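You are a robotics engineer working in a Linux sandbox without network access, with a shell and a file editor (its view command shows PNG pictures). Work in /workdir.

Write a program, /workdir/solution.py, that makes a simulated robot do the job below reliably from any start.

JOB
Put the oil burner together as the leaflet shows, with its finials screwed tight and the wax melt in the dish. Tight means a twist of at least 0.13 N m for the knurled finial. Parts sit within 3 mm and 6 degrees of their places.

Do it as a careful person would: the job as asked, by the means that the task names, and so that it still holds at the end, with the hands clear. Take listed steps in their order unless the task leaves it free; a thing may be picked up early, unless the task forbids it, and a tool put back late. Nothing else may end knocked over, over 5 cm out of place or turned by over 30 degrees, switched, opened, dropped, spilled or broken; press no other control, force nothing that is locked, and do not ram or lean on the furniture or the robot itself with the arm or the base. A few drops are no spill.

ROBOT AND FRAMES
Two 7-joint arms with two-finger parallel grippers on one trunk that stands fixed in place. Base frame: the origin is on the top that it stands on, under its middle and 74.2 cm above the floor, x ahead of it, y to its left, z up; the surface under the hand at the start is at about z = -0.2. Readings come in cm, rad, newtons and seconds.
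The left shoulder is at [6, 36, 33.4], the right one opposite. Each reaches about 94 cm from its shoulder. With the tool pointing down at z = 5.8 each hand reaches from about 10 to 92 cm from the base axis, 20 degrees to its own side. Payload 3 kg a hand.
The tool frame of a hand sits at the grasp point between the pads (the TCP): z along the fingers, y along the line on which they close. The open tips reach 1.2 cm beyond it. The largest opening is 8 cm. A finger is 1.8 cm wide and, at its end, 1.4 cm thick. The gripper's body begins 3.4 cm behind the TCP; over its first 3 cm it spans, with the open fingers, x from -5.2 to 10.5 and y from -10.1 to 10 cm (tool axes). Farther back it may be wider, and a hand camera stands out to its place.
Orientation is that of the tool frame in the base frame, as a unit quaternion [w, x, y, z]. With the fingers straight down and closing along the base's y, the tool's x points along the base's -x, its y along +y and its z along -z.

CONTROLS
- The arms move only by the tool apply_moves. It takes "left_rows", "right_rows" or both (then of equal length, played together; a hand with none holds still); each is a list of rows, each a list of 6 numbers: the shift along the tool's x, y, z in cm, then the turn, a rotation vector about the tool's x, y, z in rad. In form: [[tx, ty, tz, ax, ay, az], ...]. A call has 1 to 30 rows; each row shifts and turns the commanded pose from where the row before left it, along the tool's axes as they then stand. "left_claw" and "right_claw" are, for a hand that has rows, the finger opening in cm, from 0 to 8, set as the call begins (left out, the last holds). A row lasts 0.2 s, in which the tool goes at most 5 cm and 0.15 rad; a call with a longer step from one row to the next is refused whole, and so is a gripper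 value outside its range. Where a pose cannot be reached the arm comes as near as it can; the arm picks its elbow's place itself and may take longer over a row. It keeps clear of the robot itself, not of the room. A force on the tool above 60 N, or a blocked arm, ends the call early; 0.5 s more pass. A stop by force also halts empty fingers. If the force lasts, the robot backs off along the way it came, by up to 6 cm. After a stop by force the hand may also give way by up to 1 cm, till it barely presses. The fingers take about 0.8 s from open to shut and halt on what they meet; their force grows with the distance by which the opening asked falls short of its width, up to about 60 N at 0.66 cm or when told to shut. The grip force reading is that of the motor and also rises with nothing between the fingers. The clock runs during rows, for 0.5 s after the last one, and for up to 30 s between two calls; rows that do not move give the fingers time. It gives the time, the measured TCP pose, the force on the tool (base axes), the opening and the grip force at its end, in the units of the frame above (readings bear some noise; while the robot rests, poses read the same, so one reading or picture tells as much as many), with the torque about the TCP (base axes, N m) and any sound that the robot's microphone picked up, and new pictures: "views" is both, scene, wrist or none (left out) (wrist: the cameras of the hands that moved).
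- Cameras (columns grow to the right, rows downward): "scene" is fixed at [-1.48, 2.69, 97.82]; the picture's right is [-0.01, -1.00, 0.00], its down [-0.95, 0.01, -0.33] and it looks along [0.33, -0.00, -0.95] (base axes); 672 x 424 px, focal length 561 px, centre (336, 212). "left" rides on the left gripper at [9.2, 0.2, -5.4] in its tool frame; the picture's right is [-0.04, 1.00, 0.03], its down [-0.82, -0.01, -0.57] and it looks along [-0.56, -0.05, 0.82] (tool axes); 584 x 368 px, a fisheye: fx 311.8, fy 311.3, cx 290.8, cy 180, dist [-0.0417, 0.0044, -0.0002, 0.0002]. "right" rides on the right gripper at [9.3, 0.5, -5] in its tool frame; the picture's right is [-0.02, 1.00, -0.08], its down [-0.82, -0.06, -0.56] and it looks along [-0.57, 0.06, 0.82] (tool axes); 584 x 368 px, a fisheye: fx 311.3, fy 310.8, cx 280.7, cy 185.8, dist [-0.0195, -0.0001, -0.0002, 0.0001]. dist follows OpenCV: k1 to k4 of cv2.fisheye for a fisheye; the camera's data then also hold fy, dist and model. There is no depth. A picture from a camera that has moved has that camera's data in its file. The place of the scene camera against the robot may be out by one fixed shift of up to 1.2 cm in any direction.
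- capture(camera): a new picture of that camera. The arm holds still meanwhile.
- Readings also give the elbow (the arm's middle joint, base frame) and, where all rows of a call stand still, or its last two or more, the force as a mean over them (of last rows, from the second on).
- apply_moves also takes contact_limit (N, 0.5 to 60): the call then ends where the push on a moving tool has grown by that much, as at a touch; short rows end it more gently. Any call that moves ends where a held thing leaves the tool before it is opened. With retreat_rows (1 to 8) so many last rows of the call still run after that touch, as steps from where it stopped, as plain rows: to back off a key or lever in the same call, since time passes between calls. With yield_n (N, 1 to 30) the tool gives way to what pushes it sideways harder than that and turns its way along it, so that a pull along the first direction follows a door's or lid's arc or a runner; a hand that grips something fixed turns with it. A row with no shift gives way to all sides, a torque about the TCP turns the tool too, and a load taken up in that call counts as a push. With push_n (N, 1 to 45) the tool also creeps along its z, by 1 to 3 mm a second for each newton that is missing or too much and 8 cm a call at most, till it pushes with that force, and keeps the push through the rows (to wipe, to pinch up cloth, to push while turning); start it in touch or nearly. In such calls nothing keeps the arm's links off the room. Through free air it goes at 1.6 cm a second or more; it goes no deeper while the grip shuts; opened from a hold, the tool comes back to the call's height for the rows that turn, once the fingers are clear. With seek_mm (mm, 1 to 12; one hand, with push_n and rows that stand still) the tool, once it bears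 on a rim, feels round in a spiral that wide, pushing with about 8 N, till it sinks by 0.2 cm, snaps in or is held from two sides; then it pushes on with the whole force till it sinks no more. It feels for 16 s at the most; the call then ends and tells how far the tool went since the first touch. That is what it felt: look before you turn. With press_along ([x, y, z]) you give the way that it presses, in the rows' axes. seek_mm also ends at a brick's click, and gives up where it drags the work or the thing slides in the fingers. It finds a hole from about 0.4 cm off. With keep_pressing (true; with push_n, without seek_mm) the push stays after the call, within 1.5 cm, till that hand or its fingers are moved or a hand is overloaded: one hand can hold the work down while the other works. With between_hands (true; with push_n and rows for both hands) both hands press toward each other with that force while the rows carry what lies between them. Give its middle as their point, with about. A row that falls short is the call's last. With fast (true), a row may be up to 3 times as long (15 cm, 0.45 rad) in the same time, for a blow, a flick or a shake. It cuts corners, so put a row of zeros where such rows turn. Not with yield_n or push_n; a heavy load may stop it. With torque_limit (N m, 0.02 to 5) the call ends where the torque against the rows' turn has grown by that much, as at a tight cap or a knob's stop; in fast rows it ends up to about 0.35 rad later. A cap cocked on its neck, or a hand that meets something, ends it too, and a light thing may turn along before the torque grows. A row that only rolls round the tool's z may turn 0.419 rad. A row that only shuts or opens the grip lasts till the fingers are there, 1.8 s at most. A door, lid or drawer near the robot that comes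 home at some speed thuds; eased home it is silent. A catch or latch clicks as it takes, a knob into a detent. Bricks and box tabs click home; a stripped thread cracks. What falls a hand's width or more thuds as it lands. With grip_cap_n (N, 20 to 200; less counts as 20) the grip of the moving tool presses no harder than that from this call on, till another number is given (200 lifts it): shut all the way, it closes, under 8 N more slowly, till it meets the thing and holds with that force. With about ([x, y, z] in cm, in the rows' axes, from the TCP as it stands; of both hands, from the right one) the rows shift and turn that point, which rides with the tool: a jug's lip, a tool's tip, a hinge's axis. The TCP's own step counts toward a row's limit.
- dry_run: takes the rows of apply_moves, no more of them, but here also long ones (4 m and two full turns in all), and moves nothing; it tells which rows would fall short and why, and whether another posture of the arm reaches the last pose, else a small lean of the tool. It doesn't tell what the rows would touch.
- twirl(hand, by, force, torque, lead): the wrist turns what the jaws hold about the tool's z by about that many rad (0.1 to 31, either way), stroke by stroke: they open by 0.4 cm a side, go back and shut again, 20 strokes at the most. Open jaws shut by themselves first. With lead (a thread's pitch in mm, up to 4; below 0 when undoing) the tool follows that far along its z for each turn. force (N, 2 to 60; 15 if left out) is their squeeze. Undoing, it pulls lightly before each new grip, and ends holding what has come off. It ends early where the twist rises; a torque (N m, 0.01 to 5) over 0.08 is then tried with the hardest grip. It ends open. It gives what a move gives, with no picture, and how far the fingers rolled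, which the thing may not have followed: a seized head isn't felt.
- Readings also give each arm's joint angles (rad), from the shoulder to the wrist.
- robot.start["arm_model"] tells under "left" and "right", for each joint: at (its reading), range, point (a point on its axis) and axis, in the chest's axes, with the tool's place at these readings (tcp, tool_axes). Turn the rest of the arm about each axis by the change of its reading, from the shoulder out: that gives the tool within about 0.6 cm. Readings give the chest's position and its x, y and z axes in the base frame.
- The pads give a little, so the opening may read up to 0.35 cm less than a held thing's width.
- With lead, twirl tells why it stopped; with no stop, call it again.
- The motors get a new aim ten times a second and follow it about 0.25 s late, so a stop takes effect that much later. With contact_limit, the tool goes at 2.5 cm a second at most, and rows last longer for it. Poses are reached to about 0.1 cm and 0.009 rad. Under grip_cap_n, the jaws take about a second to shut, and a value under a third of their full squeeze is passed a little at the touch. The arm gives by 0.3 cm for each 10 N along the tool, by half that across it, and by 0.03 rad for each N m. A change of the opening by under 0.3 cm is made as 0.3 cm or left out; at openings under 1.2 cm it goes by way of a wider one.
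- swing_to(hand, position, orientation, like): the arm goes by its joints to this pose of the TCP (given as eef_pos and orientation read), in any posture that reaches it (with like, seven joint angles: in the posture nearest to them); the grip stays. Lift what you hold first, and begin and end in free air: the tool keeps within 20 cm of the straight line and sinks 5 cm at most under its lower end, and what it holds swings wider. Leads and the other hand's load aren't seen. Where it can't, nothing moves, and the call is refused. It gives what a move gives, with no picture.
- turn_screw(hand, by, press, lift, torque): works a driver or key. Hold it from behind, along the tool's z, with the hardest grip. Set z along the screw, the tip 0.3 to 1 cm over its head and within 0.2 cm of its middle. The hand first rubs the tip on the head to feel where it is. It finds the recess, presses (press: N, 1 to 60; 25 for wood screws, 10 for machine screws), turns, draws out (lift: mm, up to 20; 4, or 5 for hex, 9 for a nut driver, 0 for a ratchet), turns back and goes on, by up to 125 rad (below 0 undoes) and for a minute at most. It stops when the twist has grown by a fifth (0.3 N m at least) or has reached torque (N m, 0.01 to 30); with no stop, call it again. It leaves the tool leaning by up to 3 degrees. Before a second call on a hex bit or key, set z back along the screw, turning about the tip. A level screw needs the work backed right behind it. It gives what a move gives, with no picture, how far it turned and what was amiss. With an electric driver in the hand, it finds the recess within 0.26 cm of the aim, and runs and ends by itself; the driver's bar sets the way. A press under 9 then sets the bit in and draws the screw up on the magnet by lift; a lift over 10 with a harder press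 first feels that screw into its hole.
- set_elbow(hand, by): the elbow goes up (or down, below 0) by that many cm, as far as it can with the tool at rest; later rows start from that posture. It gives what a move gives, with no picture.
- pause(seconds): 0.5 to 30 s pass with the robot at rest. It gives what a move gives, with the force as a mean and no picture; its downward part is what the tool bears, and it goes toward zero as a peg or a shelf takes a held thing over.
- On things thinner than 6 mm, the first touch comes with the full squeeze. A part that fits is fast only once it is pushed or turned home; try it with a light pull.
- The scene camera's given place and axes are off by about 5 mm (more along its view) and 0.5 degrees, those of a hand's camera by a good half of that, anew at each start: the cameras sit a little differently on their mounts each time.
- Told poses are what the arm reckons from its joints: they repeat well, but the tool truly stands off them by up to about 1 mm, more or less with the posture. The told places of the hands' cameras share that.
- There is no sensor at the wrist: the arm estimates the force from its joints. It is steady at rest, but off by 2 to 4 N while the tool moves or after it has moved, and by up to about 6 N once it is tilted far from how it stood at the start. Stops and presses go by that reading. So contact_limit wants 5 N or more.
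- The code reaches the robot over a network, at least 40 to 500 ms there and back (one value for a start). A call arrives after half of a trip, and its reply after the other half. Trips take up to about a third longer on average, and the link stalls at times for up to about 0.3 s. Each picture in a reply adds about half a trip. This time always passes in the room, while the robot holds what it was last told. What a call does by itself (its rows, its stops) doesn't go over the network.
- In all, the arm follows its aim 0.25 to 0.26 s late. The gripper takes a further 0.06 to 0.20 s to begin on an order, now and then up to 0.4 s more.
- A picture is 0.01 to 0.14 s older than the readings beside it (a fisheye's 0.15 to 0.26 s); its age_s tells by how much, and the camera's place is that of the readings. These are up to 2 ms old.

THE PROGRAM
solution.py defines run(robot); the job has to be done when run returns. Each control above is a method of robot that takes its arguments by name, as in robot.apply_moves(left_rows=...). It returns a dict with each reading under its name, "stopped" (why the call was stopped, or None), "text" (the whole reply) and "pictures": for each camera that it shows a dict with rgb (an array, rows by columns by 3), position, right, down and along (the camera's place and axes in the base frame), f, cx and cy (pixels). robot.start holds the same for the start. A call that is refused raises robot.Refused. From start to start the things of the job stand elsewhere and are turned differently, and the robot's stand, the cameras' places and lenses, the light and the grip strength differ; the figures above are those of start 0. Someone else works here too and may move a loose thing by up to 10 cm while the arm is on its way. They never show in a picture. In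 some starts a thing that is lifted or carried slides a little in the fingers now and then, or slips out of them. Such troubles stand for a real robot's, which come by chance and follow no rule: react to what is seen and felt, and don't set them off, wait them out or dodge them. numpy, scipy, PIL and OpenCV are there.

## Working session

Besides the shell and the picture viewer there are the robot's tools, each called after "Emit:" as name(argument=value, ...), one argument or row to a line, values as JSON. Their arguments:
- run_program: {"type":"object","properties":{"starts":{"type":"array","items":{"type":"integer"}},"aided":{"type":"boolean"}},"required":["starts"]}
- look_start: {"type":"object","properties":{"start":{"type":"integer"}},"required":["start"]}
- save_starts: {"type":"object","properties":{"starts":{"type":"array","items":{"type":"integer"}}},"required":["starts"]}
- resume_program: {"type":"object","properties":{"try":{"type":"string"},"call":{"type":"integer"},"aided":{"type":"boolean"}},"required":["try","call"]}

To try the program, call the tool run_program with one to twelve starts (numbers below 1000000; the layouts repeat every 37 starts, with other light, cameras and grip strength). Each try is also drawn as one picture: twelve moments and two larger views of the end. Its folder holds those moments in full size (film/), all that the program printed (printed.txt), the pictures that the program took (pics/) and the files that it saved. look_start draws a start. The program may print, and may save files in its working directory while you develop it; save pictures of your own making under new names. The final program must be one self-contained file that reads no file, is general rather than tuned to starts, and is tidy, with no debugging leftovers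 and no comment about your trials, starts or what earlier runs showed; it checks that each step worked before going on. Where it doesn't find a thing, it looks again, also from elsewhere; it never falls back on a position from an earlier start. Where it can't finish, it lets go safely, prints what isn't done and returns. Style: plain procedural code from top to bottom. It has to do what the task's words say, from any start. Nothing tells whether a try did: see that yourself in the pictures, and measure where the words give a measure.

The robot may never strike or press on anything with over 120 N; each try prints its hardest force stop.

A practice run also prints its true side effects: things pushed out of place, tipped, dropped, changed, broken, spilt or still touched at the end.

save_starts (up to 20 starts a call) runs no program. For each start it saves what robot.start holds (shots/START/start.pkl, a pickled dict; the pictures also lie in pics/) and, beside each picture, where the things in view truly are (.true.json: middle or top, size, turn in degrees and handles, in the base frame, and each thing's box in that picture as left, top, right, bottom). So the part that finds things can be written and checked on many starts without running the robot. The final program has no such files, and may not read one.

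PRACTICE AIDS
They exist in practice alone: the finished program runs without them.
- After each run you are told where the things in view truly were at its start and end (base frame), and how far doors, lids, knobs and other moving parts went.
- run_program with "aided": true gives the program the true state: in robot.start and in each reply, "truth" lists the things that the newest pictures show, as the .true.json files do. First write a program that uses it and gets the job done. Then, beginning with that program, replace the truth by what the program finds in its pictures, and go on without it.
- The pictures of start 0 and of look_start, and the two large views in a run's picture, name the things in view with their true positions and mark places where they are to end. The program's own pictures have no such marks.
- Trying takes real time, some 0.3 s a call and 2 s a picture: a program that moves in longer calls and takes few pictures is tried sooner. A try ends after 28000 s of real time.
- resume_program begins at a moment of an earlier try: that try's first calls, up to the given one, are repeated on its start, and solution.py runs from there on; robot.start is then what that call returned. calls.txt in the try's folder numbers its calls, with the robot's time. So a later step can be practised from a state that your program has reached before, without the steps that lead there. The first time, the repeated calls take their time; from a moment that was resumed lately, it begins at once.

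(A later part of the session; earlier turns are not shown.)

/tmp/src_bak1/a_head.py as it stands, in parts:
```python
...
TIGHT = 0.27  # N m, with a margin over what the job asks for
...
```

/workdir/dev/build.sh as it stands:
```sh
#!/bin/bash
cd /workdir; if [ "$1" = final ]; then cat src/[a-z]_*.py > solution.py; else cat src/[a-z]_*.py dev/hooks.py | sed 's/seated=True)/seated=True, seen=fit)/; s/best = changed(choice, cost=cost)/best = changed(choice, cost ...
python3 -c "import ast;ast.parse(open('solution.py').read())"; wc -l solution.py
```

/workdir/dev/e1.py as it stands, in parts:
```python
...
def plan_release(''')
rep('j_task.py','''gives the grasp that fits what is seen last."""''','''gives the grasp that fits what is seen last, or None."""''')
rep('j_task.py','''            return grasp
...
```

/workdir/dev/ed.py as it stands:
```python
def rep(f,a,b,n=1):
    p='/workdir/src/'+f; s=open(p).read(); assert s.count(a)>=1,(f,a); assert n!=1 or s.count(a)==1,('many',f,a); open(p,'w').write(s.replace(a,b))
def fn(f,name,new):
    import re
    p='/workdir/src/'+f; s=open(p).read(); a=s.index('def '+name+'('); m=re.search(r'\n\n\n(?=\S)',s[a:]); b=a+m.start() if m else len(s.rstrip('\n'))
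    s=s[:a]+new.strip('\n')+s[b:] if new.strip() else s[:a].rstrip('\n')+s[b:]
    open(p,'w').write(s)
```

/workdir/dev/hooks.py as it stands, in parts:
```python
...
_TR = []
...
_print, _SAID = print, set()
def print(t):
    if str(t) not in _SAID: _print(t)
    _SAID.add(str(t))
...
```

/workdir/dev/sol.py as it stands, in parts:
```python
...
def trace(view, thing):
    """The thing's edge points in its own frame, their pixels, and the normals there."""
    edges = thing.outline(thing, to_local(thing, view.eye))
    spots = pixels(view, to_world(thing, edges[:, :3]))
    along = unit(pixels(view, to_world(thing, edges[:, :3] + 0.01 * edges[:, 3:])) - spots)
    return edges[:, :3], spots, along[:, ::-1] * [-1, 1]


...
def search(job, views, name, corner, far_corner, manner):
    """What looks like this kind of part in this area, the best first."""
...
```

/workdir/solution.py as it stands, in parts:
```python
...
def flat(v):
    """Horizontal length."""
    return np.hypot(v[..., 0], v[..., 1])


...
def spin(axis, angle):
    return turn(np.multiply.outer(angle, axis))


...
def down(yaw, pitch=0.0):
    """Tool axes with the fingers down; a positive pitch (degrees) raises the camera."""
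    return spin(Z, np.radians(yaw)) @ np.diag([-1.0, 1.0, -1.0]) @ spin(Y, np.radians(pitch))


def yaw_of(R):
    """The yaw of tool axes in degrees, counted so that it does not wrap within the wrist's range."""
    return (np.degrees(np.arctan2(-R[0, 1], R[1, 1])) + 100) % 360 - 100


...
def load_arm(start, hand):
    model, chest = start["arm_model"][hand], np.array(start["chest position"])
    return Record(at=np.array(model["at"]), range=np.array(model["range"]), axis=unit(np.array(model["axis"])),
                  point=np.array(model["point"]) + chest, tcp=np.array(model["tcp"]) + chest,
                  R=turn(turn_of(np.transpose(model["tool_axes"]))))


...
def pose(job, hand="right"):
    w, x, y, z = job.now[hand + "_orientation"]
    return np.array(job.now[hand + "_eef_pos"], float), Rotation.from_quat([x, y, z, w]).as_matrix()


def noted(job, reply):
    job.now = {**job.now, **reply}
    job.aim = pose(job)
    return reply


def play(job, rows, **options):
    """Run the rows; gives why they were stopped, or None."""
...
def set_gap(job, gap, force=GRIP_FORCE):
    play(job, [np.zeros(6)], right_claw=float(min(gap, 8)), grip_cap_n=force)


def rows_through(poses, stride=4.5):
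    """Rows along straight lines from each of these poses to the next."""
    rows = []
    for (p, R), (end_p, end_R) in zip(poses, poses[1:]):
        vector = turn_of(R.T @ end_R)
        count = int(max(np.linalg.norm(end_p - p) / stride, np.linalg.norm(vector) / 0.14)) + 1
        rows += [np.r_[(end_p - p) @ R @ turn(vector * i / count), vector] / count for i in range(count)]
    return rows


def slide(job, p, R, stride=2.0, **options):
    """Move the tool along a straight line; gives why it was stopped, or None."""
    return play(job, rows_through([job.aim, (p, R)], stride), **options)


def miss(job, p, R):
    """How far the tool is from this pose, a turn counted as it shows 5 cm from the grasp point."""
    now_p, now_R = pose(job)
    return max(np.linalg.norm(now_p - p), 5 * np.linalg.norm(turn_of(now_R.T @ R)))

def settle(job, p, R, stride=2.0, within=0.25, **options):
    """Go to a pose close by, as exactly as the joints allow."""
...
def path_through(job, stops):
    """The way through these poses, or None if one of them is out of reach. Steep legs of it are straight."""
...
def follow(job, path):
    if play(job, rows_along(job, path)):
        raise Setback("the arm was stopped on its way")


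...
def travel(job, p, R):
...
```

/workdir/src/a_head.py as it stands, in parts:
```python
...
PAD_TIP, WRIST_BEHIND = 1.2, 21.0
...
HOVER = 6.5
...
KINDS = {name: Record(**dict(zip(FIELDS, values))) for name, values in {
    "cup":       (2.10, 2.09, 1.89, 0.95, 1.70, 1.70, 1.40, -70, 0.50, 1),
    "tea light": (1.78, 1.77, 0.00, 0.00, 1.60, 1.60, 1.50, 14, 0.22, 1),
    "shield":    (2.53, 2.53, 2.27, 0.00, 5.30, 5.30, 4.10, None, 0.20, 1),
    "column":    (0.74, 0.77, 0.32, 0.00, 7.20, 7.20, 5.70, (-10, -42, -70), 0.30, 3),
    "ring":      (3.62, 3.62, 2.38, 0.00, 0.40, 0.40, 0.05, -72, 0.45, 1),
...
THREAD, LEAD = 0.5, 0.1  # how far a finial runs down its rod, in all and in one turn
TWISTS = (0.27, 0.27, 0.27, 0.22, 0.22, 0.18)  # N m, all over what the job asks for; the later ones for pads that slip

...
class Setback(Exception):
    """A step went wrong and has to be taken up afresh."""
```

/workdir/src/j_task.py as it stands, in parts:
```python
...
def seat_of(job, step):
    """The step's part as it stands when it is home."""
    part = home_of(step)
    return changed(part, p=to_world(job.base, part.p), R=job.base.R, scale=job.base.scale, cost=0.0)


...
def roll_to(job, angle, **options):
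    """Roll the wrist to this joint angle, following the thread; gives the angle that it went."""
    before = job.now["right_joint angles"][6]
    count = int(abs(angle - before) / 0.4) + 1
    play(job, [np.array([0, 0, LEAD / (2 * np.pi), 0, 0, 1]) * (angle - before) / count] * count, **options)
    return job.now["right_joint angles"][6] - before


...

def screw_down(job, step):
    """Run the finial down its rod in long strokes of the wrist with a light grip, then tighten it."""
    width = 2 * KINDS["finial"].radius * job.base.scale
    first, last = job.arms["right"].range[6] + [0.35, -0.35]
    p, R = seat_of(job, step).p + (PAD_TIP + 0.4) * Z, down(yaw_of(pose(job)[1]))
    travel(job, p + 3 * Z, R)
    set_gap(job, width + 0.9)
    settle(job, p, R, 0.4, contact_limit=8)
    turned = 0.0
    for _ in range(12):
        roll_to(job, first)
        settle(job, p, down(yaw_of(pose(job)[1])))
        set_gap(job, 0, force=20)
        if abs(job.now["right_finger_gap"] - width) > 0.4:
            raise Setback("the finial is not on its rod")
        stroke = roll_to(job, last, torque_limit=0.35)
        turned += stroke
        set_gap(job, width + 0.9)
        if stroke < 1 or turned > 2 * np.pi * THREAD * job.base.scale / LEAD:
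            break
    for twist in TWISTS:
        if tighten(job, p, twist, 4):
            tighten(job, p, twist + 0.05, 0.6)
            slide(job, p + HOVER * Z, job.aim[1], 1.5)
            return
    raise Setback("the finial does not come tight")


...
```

View /workdir/dev/o_174.png

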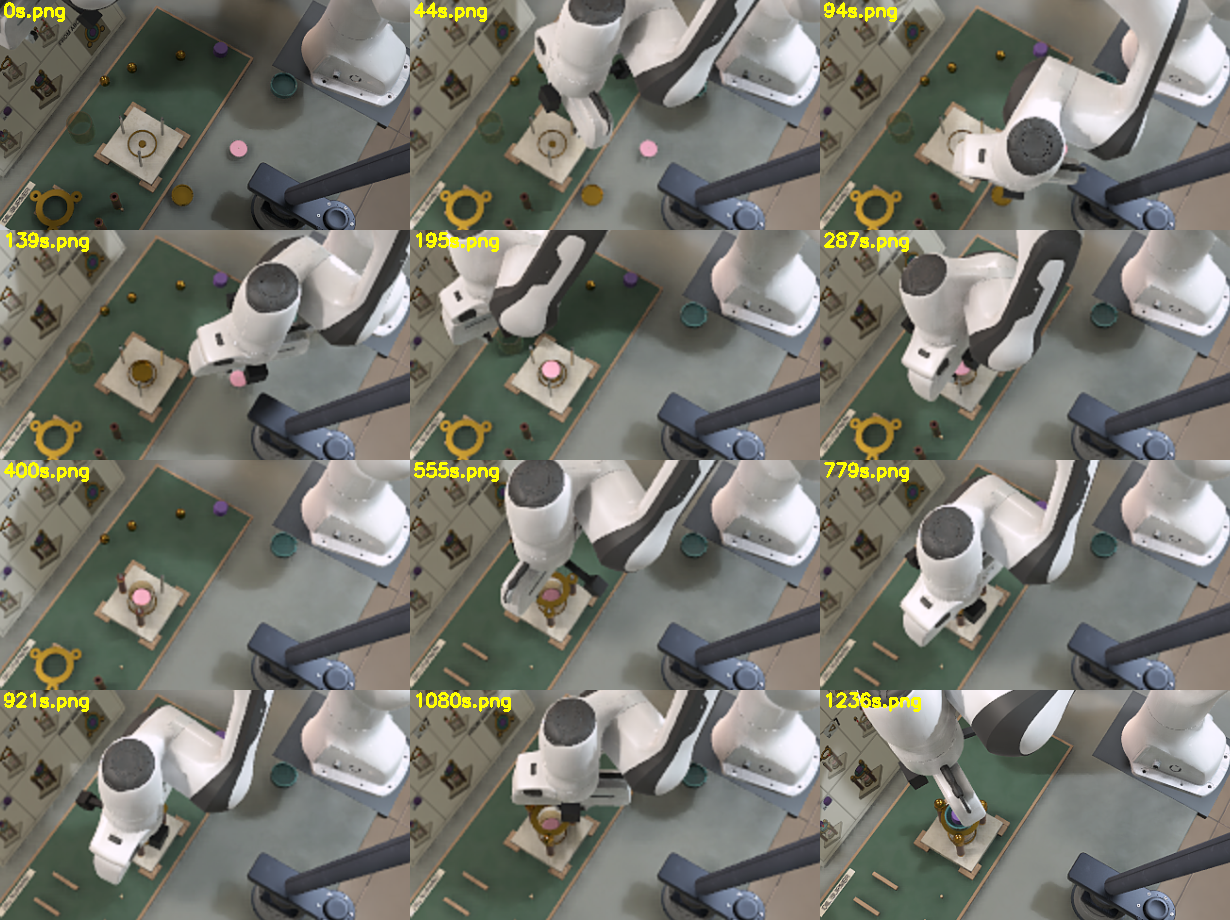

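```bash
cd /workdir && cat > dev/probe_twist.py <<'E'


def run(robot):
    job = Record(robot=robot, now={}, arms=ARMS, mount=np.zeros(6), held=None)
    noted(job, robot.start)
    play(job, [np.zeros(6)], views="both")
    fins = [np.array(t['centre']) for t in job.now['truth'] if 'finial' in t['name']]
    def angle(c):
        play(job, [np.zeros(6)], views="wrist")
        T = [t for t in job.now['truth'] if 'finial' in t['name'] and np.linalg.norm(t['centre'] - c) < 1]
        return [v for k, v in T[0].items() if 'turn' in k or 'yaw' in k][0] if T else None
    def moment():
        m = []
        for _ in range(14):
            play(job, [np.zeros(6)] * 2); m.append(job.now['right_moment'][2])
        return np.mean(m)
    for c in fins:
        p, R = pose(job)
        follow(job, path_through(job, [(np.r_[p[:2], max(p[2], 20)], R)] * (p[2] < 19) + [(np.r_[c[:2], 20], down(40))]))
        set_gap(job, 3, force=200)
        slide(job, c + 3 * Z, down(40)); settle(job, c + 0.55 * Z, down(40), 0.4)
        set_gap(job, 0, force=200)
        m0, out = moment(), []
        out.append(f"start {angle(c)}")
        for step in [0.015] * 6 + [0.04] * 2 + [-0.02] * 8:
            play(job, [np.array([0, 0, 0, 0, 0, step])])
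            out.append(f"{'+' if step > 0 else '-'} {moment() - m0:.2f}/{angle(c)}")
        print(c, *out)
        set_gap(job, 3)
        slide(job, np.r_[c[:2], 20], job.aim[1])
E
python3 - <<'E'
import pickle
st=pickle.load(open('/workdir/shots/0/start.pkl','rb'))
import json,numpy as np
d={'arm_model':st['arm_model'],'chest position':st['chest position']}
open('/workdir/solution.py','w').write(open('/workdir/dev/final_035.py').read()+'\n_ST = '+json.dumps(d,default=lambda a:np.array(a).tolist())+'\nARMS = {h: load_arm(_ST, h) for h in ("left", "right")}\n'+open('/workdir/dev/probe_twist.py').read())
E
python3 -c "import solution" && echo ok
```

```text
Traceback (most recent call last):
  File "<string>", line 1, in <module>
    import solution
  File "/workdir/solution.py", line 1705, in <module>
    _ST = {"arm_model": {"left": {"at": [0.11606, -0.4688, 0.10088, 2.48675, 0.05044, 1.12102, 0.18483], "range": [[-2.86234, 2.86234], [-1.72788, 1.72788], [-2.86234, 2.86234], [0.10472, 3.03687], [-2.86234, 2.86234], [-0.57596, 3.12414], [-3.64774, 2.07694]], "point": [[6.0, 36.0, 0.0], [6.0, 36.0, 0.0], [-8.18, 37.65, 28.19], [-1.0, 35.98, 31.9], [36.45, 28.58, 22.67], [36.45, 28.58, 22.67], [45.11, 26.97, 11.98]], "axis": [[0.0, 0.0, -1.0], [0.1158, 0.9933, 0.0], [0.4488, -0.0523, -0.8921], [0.2044, 0.9778, 0.0455], [-0.8858, 0.165, 0.4338], [0.1831, 0.9831, 0.0], [-0.001, 0.0002, 1.0]], "slides": [false, false, false, false, false, false, false], "tcp": [45.12, 26.97, 1.98], "tool_axes": [[-1.0, -0.0008, -0.001], [-0.0008, 1.0, -0.0002], [0.001, -0.0002, -1.0]]}, "right": {"at": [0.42429, 0.15743, 0.07802, 1.98339, -0.01449, 1.00147, 0.51016], "range": [[-2.86234, 2.86234], [-1.72788, 1.72788], [-2.86234, 2.86234], [0.10472, 3.03687], [-2.86234, 2.86234], [-0.57596,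 3.12414], [-3.64774, 2.07694]], "point": [[6.0, -36.0, 0.0], [6.0, -36.0, 0.0], [10.51, -33.96, 31.21], [17.65, -30.03, 29.92], [49.83, -12.2, 16.16], [49.83, -12.2, 16.16], [57.51, -7.92, 5.46]], "axis": [[0.0, 0.0, 1.0], [-0.4117, 0.9113, 0.0], [0.1428, 0.0645, 0.9876], [-0.4805, 0.8769, 0.0122], [0.7354, 0.4105, -0.5392], [-0.4874, 0.8732, 0.0], [-0.0001, 0.0, -1.0]], "slides": [false, false, false, false, false, false, false], "tcp": [57.51, -7.92, -4.54], "tool_axes": [[-1.0, 0.0011, 0.0001], [0.0011, 1.0, 0.0], [-0.0001, 0.0, -1.0]]}}, "chest position": [0.01, 0.01, 33.42]}
                                                                                                                                                                                                                                                                                                                                                                                                                                                                                                                                                                                                                                  ^^^^^
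NameError: name 'false' is not defined. Did you mean: 'False'?
```

Emit:
resume_program(
  try="035_start174",
  call=670,
  aided=true,
)

```text
start 174: the program crashed; ended at 1236 s after 0 calls; force stops 0; side effects: none; picture: runs/036_start174/film.png
truly, at the start (base frame, cm): candle cup middle [16.9, 7.7, 0.8], turned -151.0 degrees; pink tea light middle [12.5, -5.9, 0.7], turned -114.0 degrees; glass wind shield middle [40.1, 7.3, 3.3], turned 89.0 degrees; brass dish ring middle [36.4, 22.4, 1.9], turned -89.0 degrees; wooden column middle [26.1, 15.8, 4.2], turned 69.0 degrees; wooden column middle [25.8, 21.0, 4.2], turned -56.0 degrees; wooden column middle [26.7, 24.8, 4.2], turned -122.0 degrees; ceramic dish middle [11.5, -22.6, 0.9], turned 75.0 degrees; lavender wax melt middle [26.3, -22.7, 1.6], turned -28.0 degrees; knurled finial middle [39.6, -9.5, 1.8], turned -23.0 degrees; knurled finial middle [42.6, -4.1, 1.8], turned -106.0 degrees; knurled finial middle [32.7, -17.3, 1.8], turned 85.0 degrees; oil burner leaflet middle [57.3, 1.7, 13.2], turned -90.0 degrees; green work board middle [31.8, 3.5, 1.0], turned -90.0 degrees; marble burner base middle [28.5, 3.5, 5.6], turned -90.0 degrees; blue t-shirt middle [43.3, 50.4, 2.7], its own corners (two of the hem, then the upper outer ends) [[37.0, 52.2, 0.1], [39.9, 43.5, 0.1], [42.9, 40.8, 0.0], [39.0, 58.6, 0.0]], the middle of its top edge [53.3, 48.3, 0.1], 20% lying open
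truly, at the end (base frame, cm): candle cup middle [28.8, 3.1, 3.1], turned 40.0 degrees; glass wind shield middle [28.8, 3.1, 4.8], turned 124.0 degrees; brass dish ring middle [29.8, 3.1, 9.4], turned -90.0 degrees; wooden column middle [33.3, 3.1, 5.7], turned 92.0 degrees; wooden column middle [26.7, -0.7, 5.7], turned -85.0 degrees; wooden column middle [26.7, 6.8, 5.7], turned -133.0 degrees; ceramic dish middle [29.0, 3.1, 9.9], turned 71.0 degrees; lavender wax melt middle [28.9, 3.2, 10.8], turned -18.0 degrees; knurled finial middle [26.7, 6.8, 10.6], turned 162.0 degrees; knurled finial middle [33.2, 3.1, 10.6], turned -179.0 degrees; knurled finial middle [26.7, -0.7, 10.6], turned -66.0 degrees; marble burner base middle [28.9, 3.1, 5.6], turned -90.0 degrees; green work board middle [32.1, 3.1, 1.0], turned -90.0 degrees; oil burner leaflet middle [57.3, 1.7, 13.2], turned -90.0 degrees; blue t-shirt middle [43.3, 50.4, 2.7], its own corners (two of the hem, then the upper outer ends) [[37.0, 52.2, 0.1], [39.9, 43.5, 0.1], [42.9, 40.8, 0.0], [39.0, 58.6, 0.0]], the middle of its top edge [53.3, 48.3, 0.1], 20% lying open
run"](Robot())
          ~~~~~~~~~~~~~~^^^^^^^^^^^^^^^
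  File "<frozen runpy>", line 294, in run_path
  File "<frozen runpy>", line 98, in _run_module_code
  File "<frozen runpy>", line 88, in _run_code
  File "solution.py", line 1705, in <module>
    _ST = {"arm_model": {"left": {"at": [0.11606, -0.4688, 0.10088, 2.48675, 0.05044, 1.12102, 0.18483], "range": [[-2.86234, 2.86234], [-1.72788, 1.72788], [-2.86234, 2.86234], [0.10472, 3.03687], [-2.86234, 2.86234], [-0.57596, 3.12414], [-3.64774, 2.07694]], "point": [[6.0, 36.0, 0.0], [6.0, 36.0, 0.0], [-8.18, 37.65, 28.19], [-1.0, 35.98, 31.9], [36.45, 28.58, 22.67], [36.45, 28.58, 22.67], [45.11, 26.97, 11.98]], "axis": [[0.0, 0.0, -1.0], [0.1158, 0.9933, 0.0], [0.4488, -0.0523, -0.8921], [0.2044, 0.9778, 0.0455], [-0.8858, 0.165, 0.4338], [0.1831, 0.9831, 0.0], [-0.001, 0.0002, 1.0]], "slides": [false, false, false, false, false, false, false], "tcp": [45.12, 26.97, 1.98], "tool_axes": [[-1.0, -0.0008, -0.001], [-0.0008, 1.0, -0.0002], [0.001, -0.0002, -1.0]]}, "right": {"at": [0.42429, 0.15743, 0.07802, 1.98339, -0.01449, 1.00147, 0.51016], "range": [[-2.86234, 2.86234], [-1.72788, 1.72788], [-2.86234, 2.86234], [0.10472, 3.03687], [-2.86234, 2.86234], [-0.57596, 3.12414], [-3.64774, 2.07694]], "point": [[6.0, -36.0, 0.0], [6.0, -36.0, 0.0], [10.51, -33.96, 31.21], [17.65, -30.03, 29.92], [49.83, -12.2, 16.16], [49.83, -12.2, 16.16], [57.51, -7.92, 5.46]], "axis": [[0.0, 0.0, 1.0], [-0.4117, 0.9113, 0.0], [0.1428, 0.0645, 0.9876], [-0.4805, 0.8769, 0.0122], [0.7354, 0.4105, -0.5392], [-0.4874, 0.8732, 0.0], [-0.0001, 0.0, -1.0]], "slides": [false, false, false, false, false, false, false], "tcp": [57.51, -7.92, -4.54], "tool_axes": [[-1.0, 0.0011, 0.0001], [0.0011, 1.0, 0.0], [-0.0001, 0.0, -1.0]]}}, "chest position": [0.01, 0.01, 33.42]}
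                                                                                                                                                                                                                                                                                                                                                                                                                                                                                                                                                                                                                                  ^^^^^
NameError: name 'false' is not defined. Did you mean: 'False'?
```

```bash
cd /workdir && sed -i '/^_ST = /s/false/False/g' solution.py && python3 -c "import solution" 2>&1 | tail -1 | cut -c1-200; cp solution.py dev/probe_twist_full.py
```

```text
(no output)
```

Emit:
resume_program(
  try="035_start174",
  call=670,
  aided=true,
)

```text
start 174: the program crashed; ended at 1237 s after 1 calls; force stops 0; side effects: none; picture: runs/037_start174/film.png
truly, at the start (base frame, cm): candle cup middle [16.9, 7.7, 0.8], turned -151.0 degrees; pink tea light middle [12.5, -5.9, 0.7], turned -114.0 degrees; glass wind shield middle [40.1, 7.3, 3.3], turned 89.0 degrees; brass dish ring middle [36.4, 22.4, 1.9], turned -89.0 degrees; wooden column middle [26.1, 15.8, 4.2], turned 69.0 degrees; wooden column middle [25.8, 21.0, 4.2], turned -56.0 degrees; wooden column middle [26.7, 24.8, 4.2], turned -122.0 degrees; ceramic dish middle [11.5, -22.6, 0.9], turned 75.0 degrees; lavender wax melt middle [26.3, -22.7, 1.6], turned -28.0 degrees; knurled finial middle [39.6, -9.5, 1.8], turned -23.0 degrees; knurled finial middle [42.6, -4.1, 1.8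], turned -106.0 degrees; knurled finial middle [32.7, -17.3, 1.8], turned 85.0 degrees; oil burner leaflet middle [57.3, 1.7, 13.2], turned -90.0 degrees; green work board middle [31.8, 3.5, 1.0], turned -90.0 degrees; marble burner base middle [28.5, 3.5, 5.6], turned -90.0 degrees; blue t-shirt middle [43.3, 50.4, 2.7], its own corners (two of the hem, then the upper outer ends) [[37.0, 52.2, 0.1], [39.9, 43.5, 0.1], [42.9, 40.8, 0.0], [39.0, 58.6, 0.0]], the middle of its top edge [53.3, 48.3, 0.1], 20% lying open
truly, at the end (base frame, cm): glass wind shield middle [28.8, 3.1, 4.8], turned 124.0 degrees; brass dish ring middle [29.8, 3.1, 9.4], turned -90.0 degrees; wooden column middle [33.3, 3.1, 5.7], turned 92.0 degrees; wooden column middle [26.7, -0.7, 5.7], turned -85.0 degrees; wooden column middle [26.7, 6.8, 5.7], turned -133.0 degrees; ceramic dish middle [29.0, 3.1, 9.9], turned 71.0 degrees; lavender wax melt middle [28.9, 3.2, 10.8], turned -18.0 degrees; knurled finial middle [26.7, 6.8, 10.6], turned 162.0 degrees; knurled finial middle [33.2, 3.1, 10.6], turned -179.0 degrees; knurled finial middle [26.7, -0.7, 10.6], turned -66.0 degrees; marble burner base middle [28.9, 3.1, 5.6], turned -90.0 degrees; green work board middle [32.1, 3.1, 1.0], turned -90.0 degrees; oil burner leaflet middle [57.3, 1.7, 13.2], turned -90.0 degrees; blue t-shirt middle [43.3, 50.4, 2.7], its own corners (two of the hem, then the upper outer ends) [[37.0, 52.2, 0.1], [39.9, 43.5, 0.1], [42.9, 40.8, 0.0], [39.0, 58.6, 0.0]], the middle of its top edge [53.3, 48.3, 0.1], 20% lying open
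Traceback (most recent call last):
  File "solution.py", line 1725, in run
    follow(job, path_through(job, [(np.r_[p[:2], max(p[2], 20)], R)] * (p[2] < 19) + [(np.r_[c[:2], 20], down(40))]))
                                  ~~~~~~~~~~~~~~~~~~~~~~~~~~~~~~~~~~~^~~~~~~~~~~~~
TypeError: can't multiply sequence by non-int of type 'numpy.bool'
```

```bash
cd /workdir && sed -i 's/\[(np.r_\[p\[:2\], max(p\[2\], 20)\], R)\] \* (p\[2\] < 19) + //' solution.py && python3 -c "import solution" 2>&1 | tail -1 | cut -c1-200; cp solution.py dev/probe_twist_full.py; python3 - <<'E'
import pickle
L=pickle.load(open('/workdir/runs/034_start163/log.pkl','rb'))
print([t for t in L[-1]['truth'] if 'finial' in t['name']][:1] or L[0]['truth'][0])
E
```

```text
[{'name': 'knurled finial', 'centre': [42.7, -23.8, 1.5], 'size': [2.0, 2.0, 2.1], 'yaw': -110.0, 'tilt': 0, 'foot_top_z': [0.4, 2.5]}]
```

Emit:
resume_program(
  try="035_start174",
  call=670,
  aided=true,
)

```text
start 174: the program crashed; ended at 1245 s after 7 calls; force stops 1, the hardest at 64 N; side effects: ob dish is still touched; picture: runs/038_start174/film.png
truly, at the start (base frame, cm): candle cup middle [16.9, 7.7, 0.8], turned -151.0 degrees; pink tea light middle [12.5, -5.9, 0.7], turned -114.0 degrees; glass wind shield middle [40.1, 7.3, 3.3], turned 89.0 degrees; brass dish ring middle [36.4, 22.4, 1.9], turned -89.0 degrees; wooden column middle [26.1, 15.8, 4.2], turned 69.0 degrees; wooden column middle [25.8, 21.0, 4.2], turned -56.0 degrees; wooden column middle [26.7, 24.8, 4.2], turned -122.0 degrees; ceramic dish middle [11.5, -22.6, 0.9], turned 75.0 degrees; lavender wax melt middle [26.3, -22.7, 1.6], turned -28.0 degrees; knurled finial middle [39.6, -9.5, 1.8], turned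 -23.0 degrees; knurled finial middle [42.6, -4.1, 1.8], turned -106.0 degrees; knurled finial middle [32.7, -17.3, 1.8], turned 85.0 degrees; oil burner leaflet middle [57.3, 1.7, 13.2], turned -90.0 degrees; green work board middle [31.8, 3.5, 1.0], turned -90.0 degrees; marble burner base middle [28.5, 3.5, 5.6], turned -90.0 degrees; blue t-shirt middle [43.3, 50.4, 2.7], its own corners (two of the hem, then the upper outer ends) [[37.0, 52.2, 0.1], [39.9, 43.5, 0.1], [42.9, 40.8, 0.0], [39.0, 58.6, 0.0]], the middle of its top edge [53.3, 48.3, 0.1], 20% lying open
truly, at the end (base frame, cm): candle cup middle [28.9, 3.1, 3.1], turned 40.0 degrees; pink tea light middle [28.9, 3.1, 4.0], turned -124.0 degrees; glass wind shield middle [28.8, 3.1, 4.8], turned 124.0 degrees; brass dish ring middle [29.9, 3.0, 9.4], turned -90.0 degrees; wooden column middle [26.7, -0.7, 5.7], turned -85.0 degrees; wooden column middle [26.7, 6.8, 5.7], turned -133.0 degrees; ceramic dish middle [28.9, 3.0, 9.9], turned 71.0 degrees; lavender wax melt middle [29.2, 3.1, 10.8], turned -19.0 degrees; knurled finial middle [26.7, 6.8, 10.6], turned 162.0 degrees; knurled finial middle [33.3, 3.1, 10.6], turned -180.0 degrees; knurled finial middle [26.7, -0.7, 10.6], turned -66.0 degrees; marble burner base middle [28.9, 3.1, 5.6], turned -90.0 degrees; green work board middle [32.1, 3.1, 1.0], turned -90.0 degrees; oil burner leaflet middle [57.3, 1.7, 13.2], turned -90.0 degrees; blue t-shirt middle [43.3, 50.4, 2.7], its own corners (two of the hem, then the upper outer ends) [[37.0, 52.2, 0.1], [39.9, 43.5, 0.1], [42.9, 40.8, 0.0], [39.0, 58.6, 0.0]], the middle of its top edge [53.3, 48.3, 0.1], 20% lying open
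Traceback (most recent call last):
  File "solution.py", line 1727, in run
    slide(job, c + 3 * Z, down(40)); settle(job, c + 0.55 * Z, down(40), 0.4)
                                     ~~~~~~^^^^^^^^^^^^^^^^^^^^^^^^^^^^^^^^^^
  File "solution.py", line 895, in settle
    raise Setback("the hand met something on its way" if stopped else "the arm did not reach its pose")
<run_path>.Setback: the hand met something on its way
```

```bash
cd /workdir && python3 - <<'E'
s=open('solution.py').read()
s=s.replace("down(40)","D").replace("    for c in fins:\n","    for c in fins:\n        d = c - np.mean(fins, 0); D = down((np.degrees(np.arctan2(d[1], d[0])) + 30) % 180 - 30)\n").replace("c + 0.55 * Z, D, 0.4)","c + 0.55 * Z, D, 0.4, contact_limit=8)")
open('solution.py','w').write(s); open('dev/probe_twist_full.py','w').write(s)
E
python3 -c "import solution" 2>&1 | tail -1 | cut -c1-200
```

```text
(no output)
```

Emit:
resume_program(
  try="035_start174",
  call=670,
  aided=true,
)

```text
start 174: the program ran to its end; ended at 2026 s after 835 calls; force stops 0; side effects: none; picture: runs/039_start174/film.png
truly, at the start (base frame, cm): candle cup middle [16.9, 7.7, 0.8], turned -151.0 degrees; pink tea light middle [12.5, -5.9, 0.7], turned -114.0 degrees; glass wind shield middle [40.1, 7.3, 3.3], turned 89.0 degrees; brass dish ring middle [36.4, 22.4, 1.9], turned -89.0 degrees; wooden column middle [26.1, 15.8, 4.2], turned 69.0 degrees; wooden column middle [25.8, 21.0, 4.2], turned -56.0 degrees; wooden column middle [26.7, 24.8, 4.2], turned -122.0 degrees; ceramic dish middle [11.5, -22.6, 0.9], turned 75.0 degrees; lavender wax melt middle [26.3, -22.7, 1.6], turned -28.0 degrees; knurled finial middle [39.6, -9.5, 1.8], turned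 -23.0 degrees; knurled finial middle [42.6, -4.1, 1.8], turned -106.0 degrees; knurled finial middle [32.7, -17.3, 1.8], turned 85.0 degrees; oil burner leaflet middle [57.3, 1.7, 13.2], turned -90.0 degrees; green work board middle [31.8, 3.5, 1.0], turned -90.0 degrees; marble burner base middle [28.5, 3.5, 5.6], turned -90.0 degrees; blue t-shirt middle [43.3, 50.4, 2.7], its own corners (two of the hem, then the upper outer ends) [[37.0, 52.2, 0.1], [39.9, 43.5, 0.1], [42.9, 40.8, 0.0], [39.0, 58.6, 0.0]], the middle of its top edge [53.3, 48.3, 0.1], 20% lying open
truly, at the end (base frame, cm): candle cup middle [28.9, 3.1, 3.1], turned 39.0 degrees; glass wind shield middle [28.9, 3.1, 4.8], turned 124.0 degrees; brass dish ring middle [29.9, 3.0, 9.4], turned -91.0 degrees; wooden column middle [33.3, 3.0, 5.7], turned 92.0 degrees; wooden column middle [26.7, -0.7, 5.7], turned -86.0 degrees; wooden column middle [26.8, 6.8, 5.7], turned -134.0 degrees; ceramic dish middle [29.0, 3.0, 9.9], turned 71.0 degrees; lavender wax melt middle [29.0, 3.1, 10.8], turned -19.0 degrees; knurled finial middle [26.8, 6.9, 10.6], turned 162.0 degrees; knurled finial middle [33.3, 3.1, 10.6], turned -179.0 degrees; knurled finial middle [26.7, -0.7, 10.6], turned -55.0 degrees; marble burner base middle [28.9, 3.1, 5.6], turned -90.0 degrees; green work board middle [32.2, 3.1, 1.0], turned -90.0 degrees; oil burner leaflet middle [57.3, 1.7, 13.2], turned -90.0 degrees; blue t-shirt middle [43.3, 50.4, 2.7], its own corners (two of the hem, then the upper outer ends) [[37.0, 52.2, 0.1], [39.9, 43.5, 0.1], [42.9, 40.8, 0.0], [39.0, 58.6, 0.0]], the middle of its top edge [53.3, 48.3, 0.1], 20% lying open
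[26.7  6.8 10.6] start 161.0 + 0.23/161.0 + 0.16/160.0 + 0.11/159.0 + 0.19/158.0 + 0.19/157.0 + 0.24/156.0 + 0.33/155.0 + 0.18/154.0 - 0.09/154.0 - 0.04/155.0 - 0.12/157.0 - 0.13/157.0 - 0.12/159.0 - 0.18/160.0 - 0.21/161.0 - 0.23/162.0
[33.2  3.1 10.6] start -179.0 + 0.04/-180.0 + 0.14/179.0 + 0.13/179.0 + 0.17/178.0 + 0.11/177.0 + 0.12/176.0 + 0.01/174.0 + -0.07/172.0 - -0.06/173.0 - -0.12/174.0 - -0.09/175.0 - -0.10/176.0 - -0.04/178.0 - -0.14/179.0 - -0.06/180.0 - -0.09/-179.0
[26.7 -0.7 10.6] start -65.0 + 0.21/-66.0 + 0.12/-66.0 + -0.00/-67.0 + 0.16/-67.0 + -0.02/-68.0 + 0.03/-68.0 + 0.23/-69.0 + 0.16/-69.0 - 0.17/-67.0 - 0.21/-65.0 - 0.16/-64.0 - 0.15/-62.0 - 0.10/-61.0 - 0.13/-60.0 - 0.25/-58.0 - 0.17/-55.0
```

```bash
cd /workdir; grep -h -o -i "heard[^']*\|sound[^']*\|[a-z ]*crack[a-z ]*" runs/02[0-9]*/trace.txt runs/03*/trace.txt | sed 's/[0-9.]\+/N/g' | sort | uniq -c | sort -rn | head -8 | cut -c1-160; python3 - <<'E'
import glob,re
for f in sorted(glob.glob('runs/029*/trace.txt')+glob.glob('runs/03[03]*/trace.txt')):
    s=''
    for l in open(f):
        if ' twirl ' in l:
            r=float(re.search(r'rolled: (\S+?)\'',l)[1]); first="'by': 4" in l
            s+=f"{r:.1f}{'!' if 'rose to the torque' in l else '?' if 'STOP' in l else ''}"+(' ' if first else ' | ')
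    print(f[5:17],s)
E
```

```text
     79 heard: thud
      1 heard: thud, thud
029_start121 0.0! 0.0! | 0.0! 0.0! | 2.4! 0.2! | 
029_start122 4.0 0.7! 0.2! | 4.0 1.8! 0.4! | 4.0 2.0! 0.0! | 
029_start123 4.0 4.0 3.2! 0.0! | 4.0 3.7! 0.0! | 4.0 4.0 2.5! 0.0! | 
029_start124 4.0 3.1! 0.3! | 4.0 3.2! 0.0! | 4.0 2.8! 0.2! | 
029_start125 3.4! 0.0! | 3.5! 0.0! | 3.7! 0.2! | 
029_start126 0.4! 0.0! | 0.2! 0.0! | 0.0! 0.0! | 
029_start127 4.0 4.0 2.1! 0.0! | 4.0 4.0 2.1! 0.6 | 4.0 3.4! 0.3! | 
029_start128 0.0! 0.3! | 0.2! 0.6 | 0.6! 0.2! | 
029_start129 0.0! 0.2! | 0.0! 0.3! | 0.0! 0.3! | 
029_start130 3.0! 0.2! | 4.0 2.0! 0.3! | 0.7! 0.0! | 
029_start131 
029_start132 0.0! 0.0! | 0.0! 0.4! | 0.0! 0.0! | 
030_start133 0.4! 0.3! | 4.0 4.0 4.0 4.0 3.8! 0.0! | 0.0! 0.0! | 
030_start134 0.2! 0.6 | 0.2! 0.3! | 3.0! 0.3! | 
030_start135 2.1! 0.0! | 2.1! 0.0! | 2.2! 0.6 | 
030_start136 0.0! 0.2! | 0.4! 0.6 | 0.0! 0.3! | 
030_start137 4.0 4.0 4.0 0.8! 0.3! | 4.0 4.0 4.0 0.6! 0.0! | 4.0 4.0 2.7! 0.0! | 
030_start138 4.0 4.0 0.5! 0.2! | 4.0 3.3! 0.3! | 4.0 2.8! 0.0! | 
030_start139 3.7! 0.0! | 4.0 1.1! 0.0! | 2.4! 0.0! | 
030_start140 4.0 4.0 2.9! 0.0! | 4.0 4.0 3.0! 0.0! | 4.0 2.4! 0.0! | 
030_start141 4.0 0.2! 0.3! | 4.0 0.2! 0.4! | 3.1! 0.4! | 
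030_start142 4.0 3.7! 0.0! | 4.0 0.6! 0.0! | 4.0 2.7! 0.0! | 
030_start143 0.2! 0.6 | 0.2! 0.6 | 0.6! 0.0! | 
030_start144 4.0 1.7! 0.3! | 4.0 1.1! 0.0! | 4.0 4.0 4.0 0.2! 0.3! | 
033_start157 0.4! 0.0! | 0.3! 0.3! | 0.6! 0.2! | 
033_start158 0.4! 0.4! | 0.5! 0.0! | 1.6! 0.0! | 
033_start159 4.0 1.8! 0.3! | 4.0 1.7! 0.2! | 4.0 1.1! 0.0! | 
033_start160 4.0 4.0 0.2! 0.3! | 4.0 4.0 2.8! 0.3! | 
033_start161 4.0 4.0 0.2! 0.3! | 4.0 3.3! 0.3! | 4.0 3.1! 0.3! | 
033_start162 3.4! 0.3! | 3.4! 0.6 | 3.1! 0.6 | 
```

```bash
cd /workdir && python3 - <<'E'
s=open('solution.py').read()
a=s.index("        set_gap(job, 0, force=200)\n        m0"); b=s.index("        set_gap(job, 3)\n        slide(job, np.r_[c[:2], 20]")
s=s[:a]+'''        slide(job, c + 4 * Z, D)
        out = []
        for step in [-0.3] + [0.05] * 6:
            play(job, [np.array([0, 0, 0, 0, 0, step])]); out.append(f"{job.now['right_moment'][2]:.2f}")
        print('air', *out)
        out = []
        for stroke in range(4):
            D0 = D @ spin(Z, -0.2)
            settle(job, c + 0.55 * Z, D0, 0.4, within=0.5, contact_limit=8)
            set_gap(job, 0, force=200)
            out.append(f"[{angle(c)}")
            for k in range(8):
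                play(job, [np.array([0, 0, 0, 0, 0, 0.05])]); out.append(f"{job.now['right_moment'][2]:.2f}")
                if 'heard' in job.now['text']: out.append(job.now['text'].split('heard')[1][:20])
            set_gap(job, 2.6)
            out.append(f"{angle(c)}]")
        print(c, *out)
'''+s[b:]
open('solution.py','w').write(s); open('dev/probe_twist_full.py','w').write(s)
E
python3 -c "import solution" 2>&1 | tail -1 | cut -c1-200; grep -n twirl runs/035_start174/calls.txt | while IFS=: read n r; do echo -n "$n:$(sed -n "$((n-1))p;${n}p" runs/035_start174/calls.txt | awk '{t=$2-p; p=$2} END{print t}') "; done
```

```text
411:17.8 415:17.7 419:18.2 423:12 427:12.2 498:17.7 502:17.9 506:13.7 510:11.8 578:18.5 582:18.2 586:18.2 590:13.8 594:11.8 
```

Emit:
resume_program(
  try="035_start174",
  call=670,
  aided=true,
)

```text
start 174: the program ran to its end; ended at 1425 s after 203 calls; force stops 0; side effects: none; picture: runs/040_start174/film.png
truly, at the start (base frame, cm): candle cup middle [16.9, 7.7, 0.8], turned -151.0 degrees; pink tea light middle [12.5, -5.9, 0.7], turned -114.0 degrees; glass wind shield middle [40.1, 7.3, 3.3], turned 89.0 degrees; brass dish ring middle [36.4, 22.4, 1.9], turned -89.0 degrees; wooden column middle [26.1, 15.8, 4.2], turned 69.0 degrees; wooden column middle [25.8, 21.0, 4.2], turned -56.0 degrees; wooden column middle [26.7, 24.8, 4.2], turned -122.0 degrees; ceramic dish middle [11.5, -22.6, 0.9], turned 75.0 degrees; lavender wax melt middle [26.3, -22.7, 1.6], turned -28.0 degrees; knurled finial middle [39.6, -9.5, 1.8], turned -23.0 degrees; knurled finial middle [42.6, -4.1, 1.8], turned -106.0 degrees; knurled finial middle [32.7, -17.3, 1.8], turned 85.0 degrees; oil burner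 leaflet middle [57.3, 1.7, 13.2], turned -90.0 degrees; green work board middle [31.8, 3.5, 1.0], turned -90.0 degrees; marble burner base middle [28.5, 3.5, 5.6], turned -90.0 degrees; blue t-shirt middle [43.3, 50.4, 2.7], its own corners (two of the hem, then the upper outer ends) [[37.0, 52.2, 0.1], [39.9, 43.5, 0.1], [42.9, 40.8, 0.0], [39.0, 58.6, 0.0]], the middle of its top edge [53.3, 48.3, 0.1], 20% lying open
truly, at the end (base frame, cm): candle cup middle [28.9, 2.8, 3.1], turned 38.0 degrees; pink tea light middle [28.9, 2.8, 4.0], turned -126.0 degrees; glass wind shield middle [28.8, 2.9, 4.8], turned 122.0 degrees; brass dish ring middle [29.8, 2.8, 9.4], turned -92.0 degrees; wooden column middle [33.3, 2.7, 5.7], turned 91.0 degrees; wooden column middle [26.6, -0.9, 5.7], turned -87.0 degrees; wooden column middle [26.8, 6.6, 5.7], turned -135.0 degrees; ceramic dish middle [28.9, 2.8, 9.9], turned 69.0 degrees; lavender wax melt middle [28.9, 2.9, 10.8], turned -20.0 degrees; knurled finial middle [26.8, 6.7, 10.6], turned 136.0 degrees; knurled finial middle [33.2, 2.7, 10.6], turned 144.0 degrees; knurled finial middle [26.6, -0.9, 10.6], turned -97.0 degrees; marble burner base middle [28.9, 2.8, 5.6], turned -91.0 degrees; green work board middle [32.1, 2.8, 1.0], turned -91.0 degrees; oil burner leaflet middle [57.3, 1.7, 13.2], turned -90.0 degrees; blue t-shirt middle [43.3, 50.4, 2.7], its own corners (two of the hem, then the upper outer ends) [[37.0, 52.2, 0.1], [39.9, 43.5, 0.1], [42.9, 40.8, 0.0], [39.0, 58.6, 0.0]], the middle of its top edge [53.3, 48.3, 0.1], 20% lying open
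air 0.22 0.06 0.15 0.05 0.28 0.06 0.09
[26.7  6.8 10.6] [162.0 0.61 0.72 0.70 0.69 0.69 0.81 0.76 0.76 148.0] [148.0 0.37 0.61 0.86 0.72 0.88 0.93 0.98 0.79 142.0] [143.0 0.29 0.29 0.45 0.72 0.56 0.87 0.77 0.68 139.0] [139.0 0.41 0.46 0.38 0.28 0.43 0.67 0.53 0.77 136.0]
air 0.16 0.10 0.28 0.11 0.19 0.10 0.05
[33.2  3.1 10.6] [180.0 0.52 0.49 0.52 0.46 0.41 0.44 0.61 0.80 157.0] [158.0 0.39 0.36 0.38 0.35 0.56 0.80 0.49 0.71 150.0] [150.0 0.48 0.48 0.47 0.35 0.53 0.44 0.48 0.71 147.0] [147.0 0.70 0.56 0.32 0.58 0.34 0.47 0.23 0.29 144.0]
air 0.15 0.11 0.16 0.18 0.16 0.10 -0.13
[26.7 -0.7 10.6] [-66.0 0.61 0.55 0.64 0.57 0.35 0.52 0.55 0.44 -77.0] [-77.0 0.68 0.85 0.76 0.82 0.80 0.68 0.57 0.64 -86.0] [-86.0 0.71 0.88 0.56 0.81 0.73 0.59 0.52 0.59 -93.0] [-92.0 0.54 0.64 0.51 0.86 1.05 0.71 0.49 0.80 -97.0]
```

```bash
cd /workdir && python3 - <<'E'
s=open('solution.py').read()
a=s.index("        slide(job, c + 4 * Z, D)\n"); b=s.index("        set_gap(job, 3)\n        slide(job, np.r_[c[:2], 20]")
s=s[:a]+'''        rows = []
        for way in (-1, -1, -1, 1, 1, 1, 1):
            D0 = D @ spin(Z, -0.2 * way)
            settle(job, c + 0.55 * Z, D0, 0.4, within=0.5, contact_limit=8)
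            if not rows: a0 = angle(c)
            set_gap(job, 0, force=200)
            for k in range(8):
                play(job, [np.array([0, 0, 0, 0, 0, 0.05 * way])], **({'views': 'wrist'} if k % 2 else {}))
                m = job.now['right_moment'][2]
                if k % 2:
                    a = [t['yaw'] for t in job.now['truth'] if 'finial' in t['name'] and np.linalg.norm(t['centre'] - c) < 1][0]
                    rows.append(f"{(a0 - a + 180) % 360 - 180:.0f}:{(m + last) / 2:.2f}")
                last = m
            set_gap(job, 2.6)
            rows.append('|')
        print(c, *rows)
'''+s[b:]
open('solution.py','w').write(s); open('dev/probe_twist_full.py','w').write(s)
E
python3 -c "import solution" 2>&1 | tail -1 | cut -c1-200
```

```text
(no output)
```

Emit:
resume_program(
  try="035_start174",
  call=670,
  aided=true,
)

```text
start 174: the program ran to its end; ended at 1468 s after 256 calls; force stops 0; side effects: none; picture: runs/041_start174/film.png
truly, at the start (base frame, cm): candle cup middle [16.9, 7.7, 0.8], turned -151.0 degrees; pink tea light middle [12.5, -5.9, 0.7], turned -114.0 degrees; glass wind shield middle [40.1, 7.3, 3.3], turned 89.0 degrees; brass dish ring middle [36.4, 22.4, 1.9], turned -89.0 degrees; wooden column middle [26.1, 15.8, 4.2], turned 69.0 degrees; wooden column middle [25.8, 21.0, 4.2], turned -56.0 degrees; wooden column middle [26.7, 24.8, 4.2], turned -122.0 degrees; ceramic dish middle [11.5, -22.6, 0.9], turned 75.0 degrees; lavender wax melt middle [26.3, -22.7, 1.6], turned -28.0 degrees; knurled finial middle [39.6, -9.5, 1.8], turned -23.0 degrees; knurled finial middle [42.6, -4.1, 1.8], turned -106.0 degrees; knurled finial middle [32.7, -17.3, 1.8], turned 85.0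 degrees; oil burner leaflet middle [57.3, 1.7, 13.2], turned -90.0 degrees; green work board middle [31.8, 3.5, 1.0], turned -90.0 degrees; marble burner base middle [28.5, 3.5, 5.6], turned -90.0 degrees; blue t-shirt middle [43.3, 50.4, 2.7], its own corners (two of the hem, then the upper outer ends) [[37.0, 52.2, 0.1], [39.9, 43.5, 0.1], [42.9, 40.8, 0.0], [39.0, 58.6, 0.0]], the middle of its top edge [53.3, 48.3, 0.1], 20% lying open
truly, at the end (base frame, cm): candle cup middle [28.8, 2.9, 3.1], turned 39.0 degrees; pink tea light middle [28.9, 2.9, 4.0], turned -125.0 degrees; glass wind shield middle [28.8, 2.9, 4.8], turned 124.0 degrees; brass dish ring middle [29.8, 2.9, 9.4], turned -91.0 degrees; wooden column middle [33.2, 2.9, 5.7], turned 91.0 degrees; wooden column middle [26.6, -0.8, 5.7], turned -86.0 degrees; wooden column middle [26.7, 6.7, 5.7], turned -134.0 degrees; ceramic dish middle [28.9, 2.9, 9.9], turned 71.0 degrees; lavender wax melt middle [28.8, 3.0, 10.8], turned -19.0 degrees; knurled finial middle [26.7, 6.7, 10.6], turned 152.0 degrees; knurled finial middle [33.2, 2.9, 10.6], turned 158.0 degrees; knurled finial middle [26.6, -0.8, 10.6], turned -75.0 degrees; marble burner base middle [28.9, 2.9, 5.6], turned -91.0 degrees; green work board middle [32.1, 2.9, 1.0], turned -90.0 degrees; oil burner leaflet middle [57.3, 1.7, 13.2], turned -90.0 degrees; blue t-shirt middle [43.3, 50.4, 2.7], its own corners (two of the hem, then the upper outer ends) [[37.0, 52.2, 0.1], [39.9, 43.5, 0.1], [42.9, 40.8, 0.0], [39.0, 58.6, 0.0]], the middle of its top edge [53.3, 48.3, 0.1], 20% lying open
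[26.7  6.8 10.6] -5:-0.08 -11:0.08 -17:0.05 -22:0.00 | -28:0.12 -33:0.04 -38:0.21 -44:0.12 | -49:0.09 -55:0.10 -61:0.33 -67:0.30 | -61:0.01 -56:0.23 -50:0.16 -44:0.15 | -38:0.15 -32:0.18 -27:0.12 -21:0.24 | -16:0.33 -10:0.32 -5:0.35 -3:0.43 | 1:0.65 6:0.61 9:0.68 10:0.55 |
[33.2  3.1 10.6] -6:0.15 -12:0.10 -18:0.21 -23:0.23 | -29:0.05 -34:0.07 -40:0.16 -46:0.12 | -51:0.15 -57:0.20 -63:0.15 -69:0.20 | -63:0.19 -57:0.02 -51:0.05 -46:-0.04 | -40:0.10 -34:0.28 -29:0.14 -23:0.12 | -17:0.21 -12:0.18 -6:0.23 -1:0.24 | 5:0.29 11:0.53 16:0.44 22:0.52 |
[26.7 -0.7 10.6] -6:0.12 -12:0.00 -17:0.22 -23:0.14 | -29:0.06 -35:0.22 -40:0.18 -46:0.25 | -52:0.23 -58:0.17 -64:0.18 -69:0.15 | -64:0.10 -58:0.08 -52:0.20 -46:0.19 | -41:0.15 -35:0.20 -30:0.30 -24:0.30 | -18:0.21 -13:0.12 -8:0.43 -3:0.39 | 2:0.41 5:0.51 7:0.58 8:0.47 |
```

```bash
cd /workdir/dev && python3 - <<'E'
from ed import *
fn('j_task.py','tighten','''
def tighten(job, p):
    """Turn the finial on a little with a firm grip; gives the twist that it bears. The open fingers stand at p.

    Single readings scatter and are biased, so the mean of an idle stroke is taken from that of the firm one.
    """
    opening, means = job.now["right_finger_gap"], []
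    for gap in (opening, 0):
        settle(job, p, down(yaw_of(pose(job)[1])))
        set_gap(job, gap, force=200)
        moments = []
        for _ in range(10):
            play(job, [[0, 0, 0, 0, 0, 0.03]])
            moments.append(job.now["right_moment"][2])
        means.append(np.mean(moments))
    set_gap(job, opening)
    return means[1] - means[0]
''')
fn('j_task.py','screw_down','''
def screw_down(job, step):
    """Run the finial down its rod in long strokes of the wrist with a light grip, then tighten it."""
    width = 2 * KINDS["finial"].radius * job.base.scale
    first, last = job.arms["right"].range[6] + [0.35, -0.35]
    p, R = seat_of(job, step).p + (PAD_TIP + 0.4) * Z, down(yaw_of(pose(job)[1]))
    travel(job, p + 3 * Z, R)
    set_gap(job, width + 0.9)
    settle(job, p, R, 0.4, contact_limit=8)
    turned = 0.0
    for _ in range(16):
        roll_to(job, first)
        settle(job, p, down(yaw_of(pose(job)[1])))
        set_gap(job, 0, force=20)
        if abs(job.now["right_finger_gap"] - width) > 0.4:
            raise Setback("the finial is not on its rod")
        stroke = roll_to(job, last, torque_limit=0.35)
        turned += stroke
        set_gap(job, width + 0.9)
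        if stroke < 1 or turned > 2 * np.pi * THREAD * job.base.scale / LEAD:
            roll_to(job, (first + last) / 2)
            if tighten(job, p) > TIGHT:
                slide(job, p + HOVER * Z, job.aim[1], 1.5)
                return
    raise Setback("the finial does not come tight")
''')
rep('a_head.py','TWISTS = (0.27, 0.27, 0.27, 0.22, 0.22, 0.18)  # N m, all over what the job asks for; the later ones for pads that slip','TIGHT = 0.21  # N m: the 0.13 that the job asks for, and a margin for the error of the reading')
E
cat > stress.py <<'E'

# ---- DEV stress test of the thread
_tighten = tighten
def _yaw(job, p):
    play(job, [np.zeros(6)], views="wrist")
    return ([t['yaw'] for t in job.now['truth'] if 'finial' in t['name'] and flat(t['centre'] - p) < 1] + [np.nan])[0]
_OUT = []
def _one(job, p):
    a = _yaw(job, p); n = len(_TR); t = _tighten(job, p)
    _OUT.append(f"{t:.2f}/{(a - _yaw(job, p) + 180) % 360 - 180:.0f}" + ('CRACK' if any('heard' in l for l in _TR[n:]) else ''))
    return t
def tighten(job, p):
    t = _one(job, p)
    if t > TIGHT:
        _OUT.append('ok')
        for _ in range(8 * (len(job.fitted) == 9)):
            roll_to(job, -0.8); _one(job, p)
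        _print(' '.join(_OUT)); _OUT.clear()
    return t
_do_step = do_step
def do_step(job, step):
    if len(job.fitted) >= 10: raise Setback('enough')
    _do_step(job, step)
E
./build.sh; cat stress.py >> ../solution.py
```

```text
1790 solution.py
```

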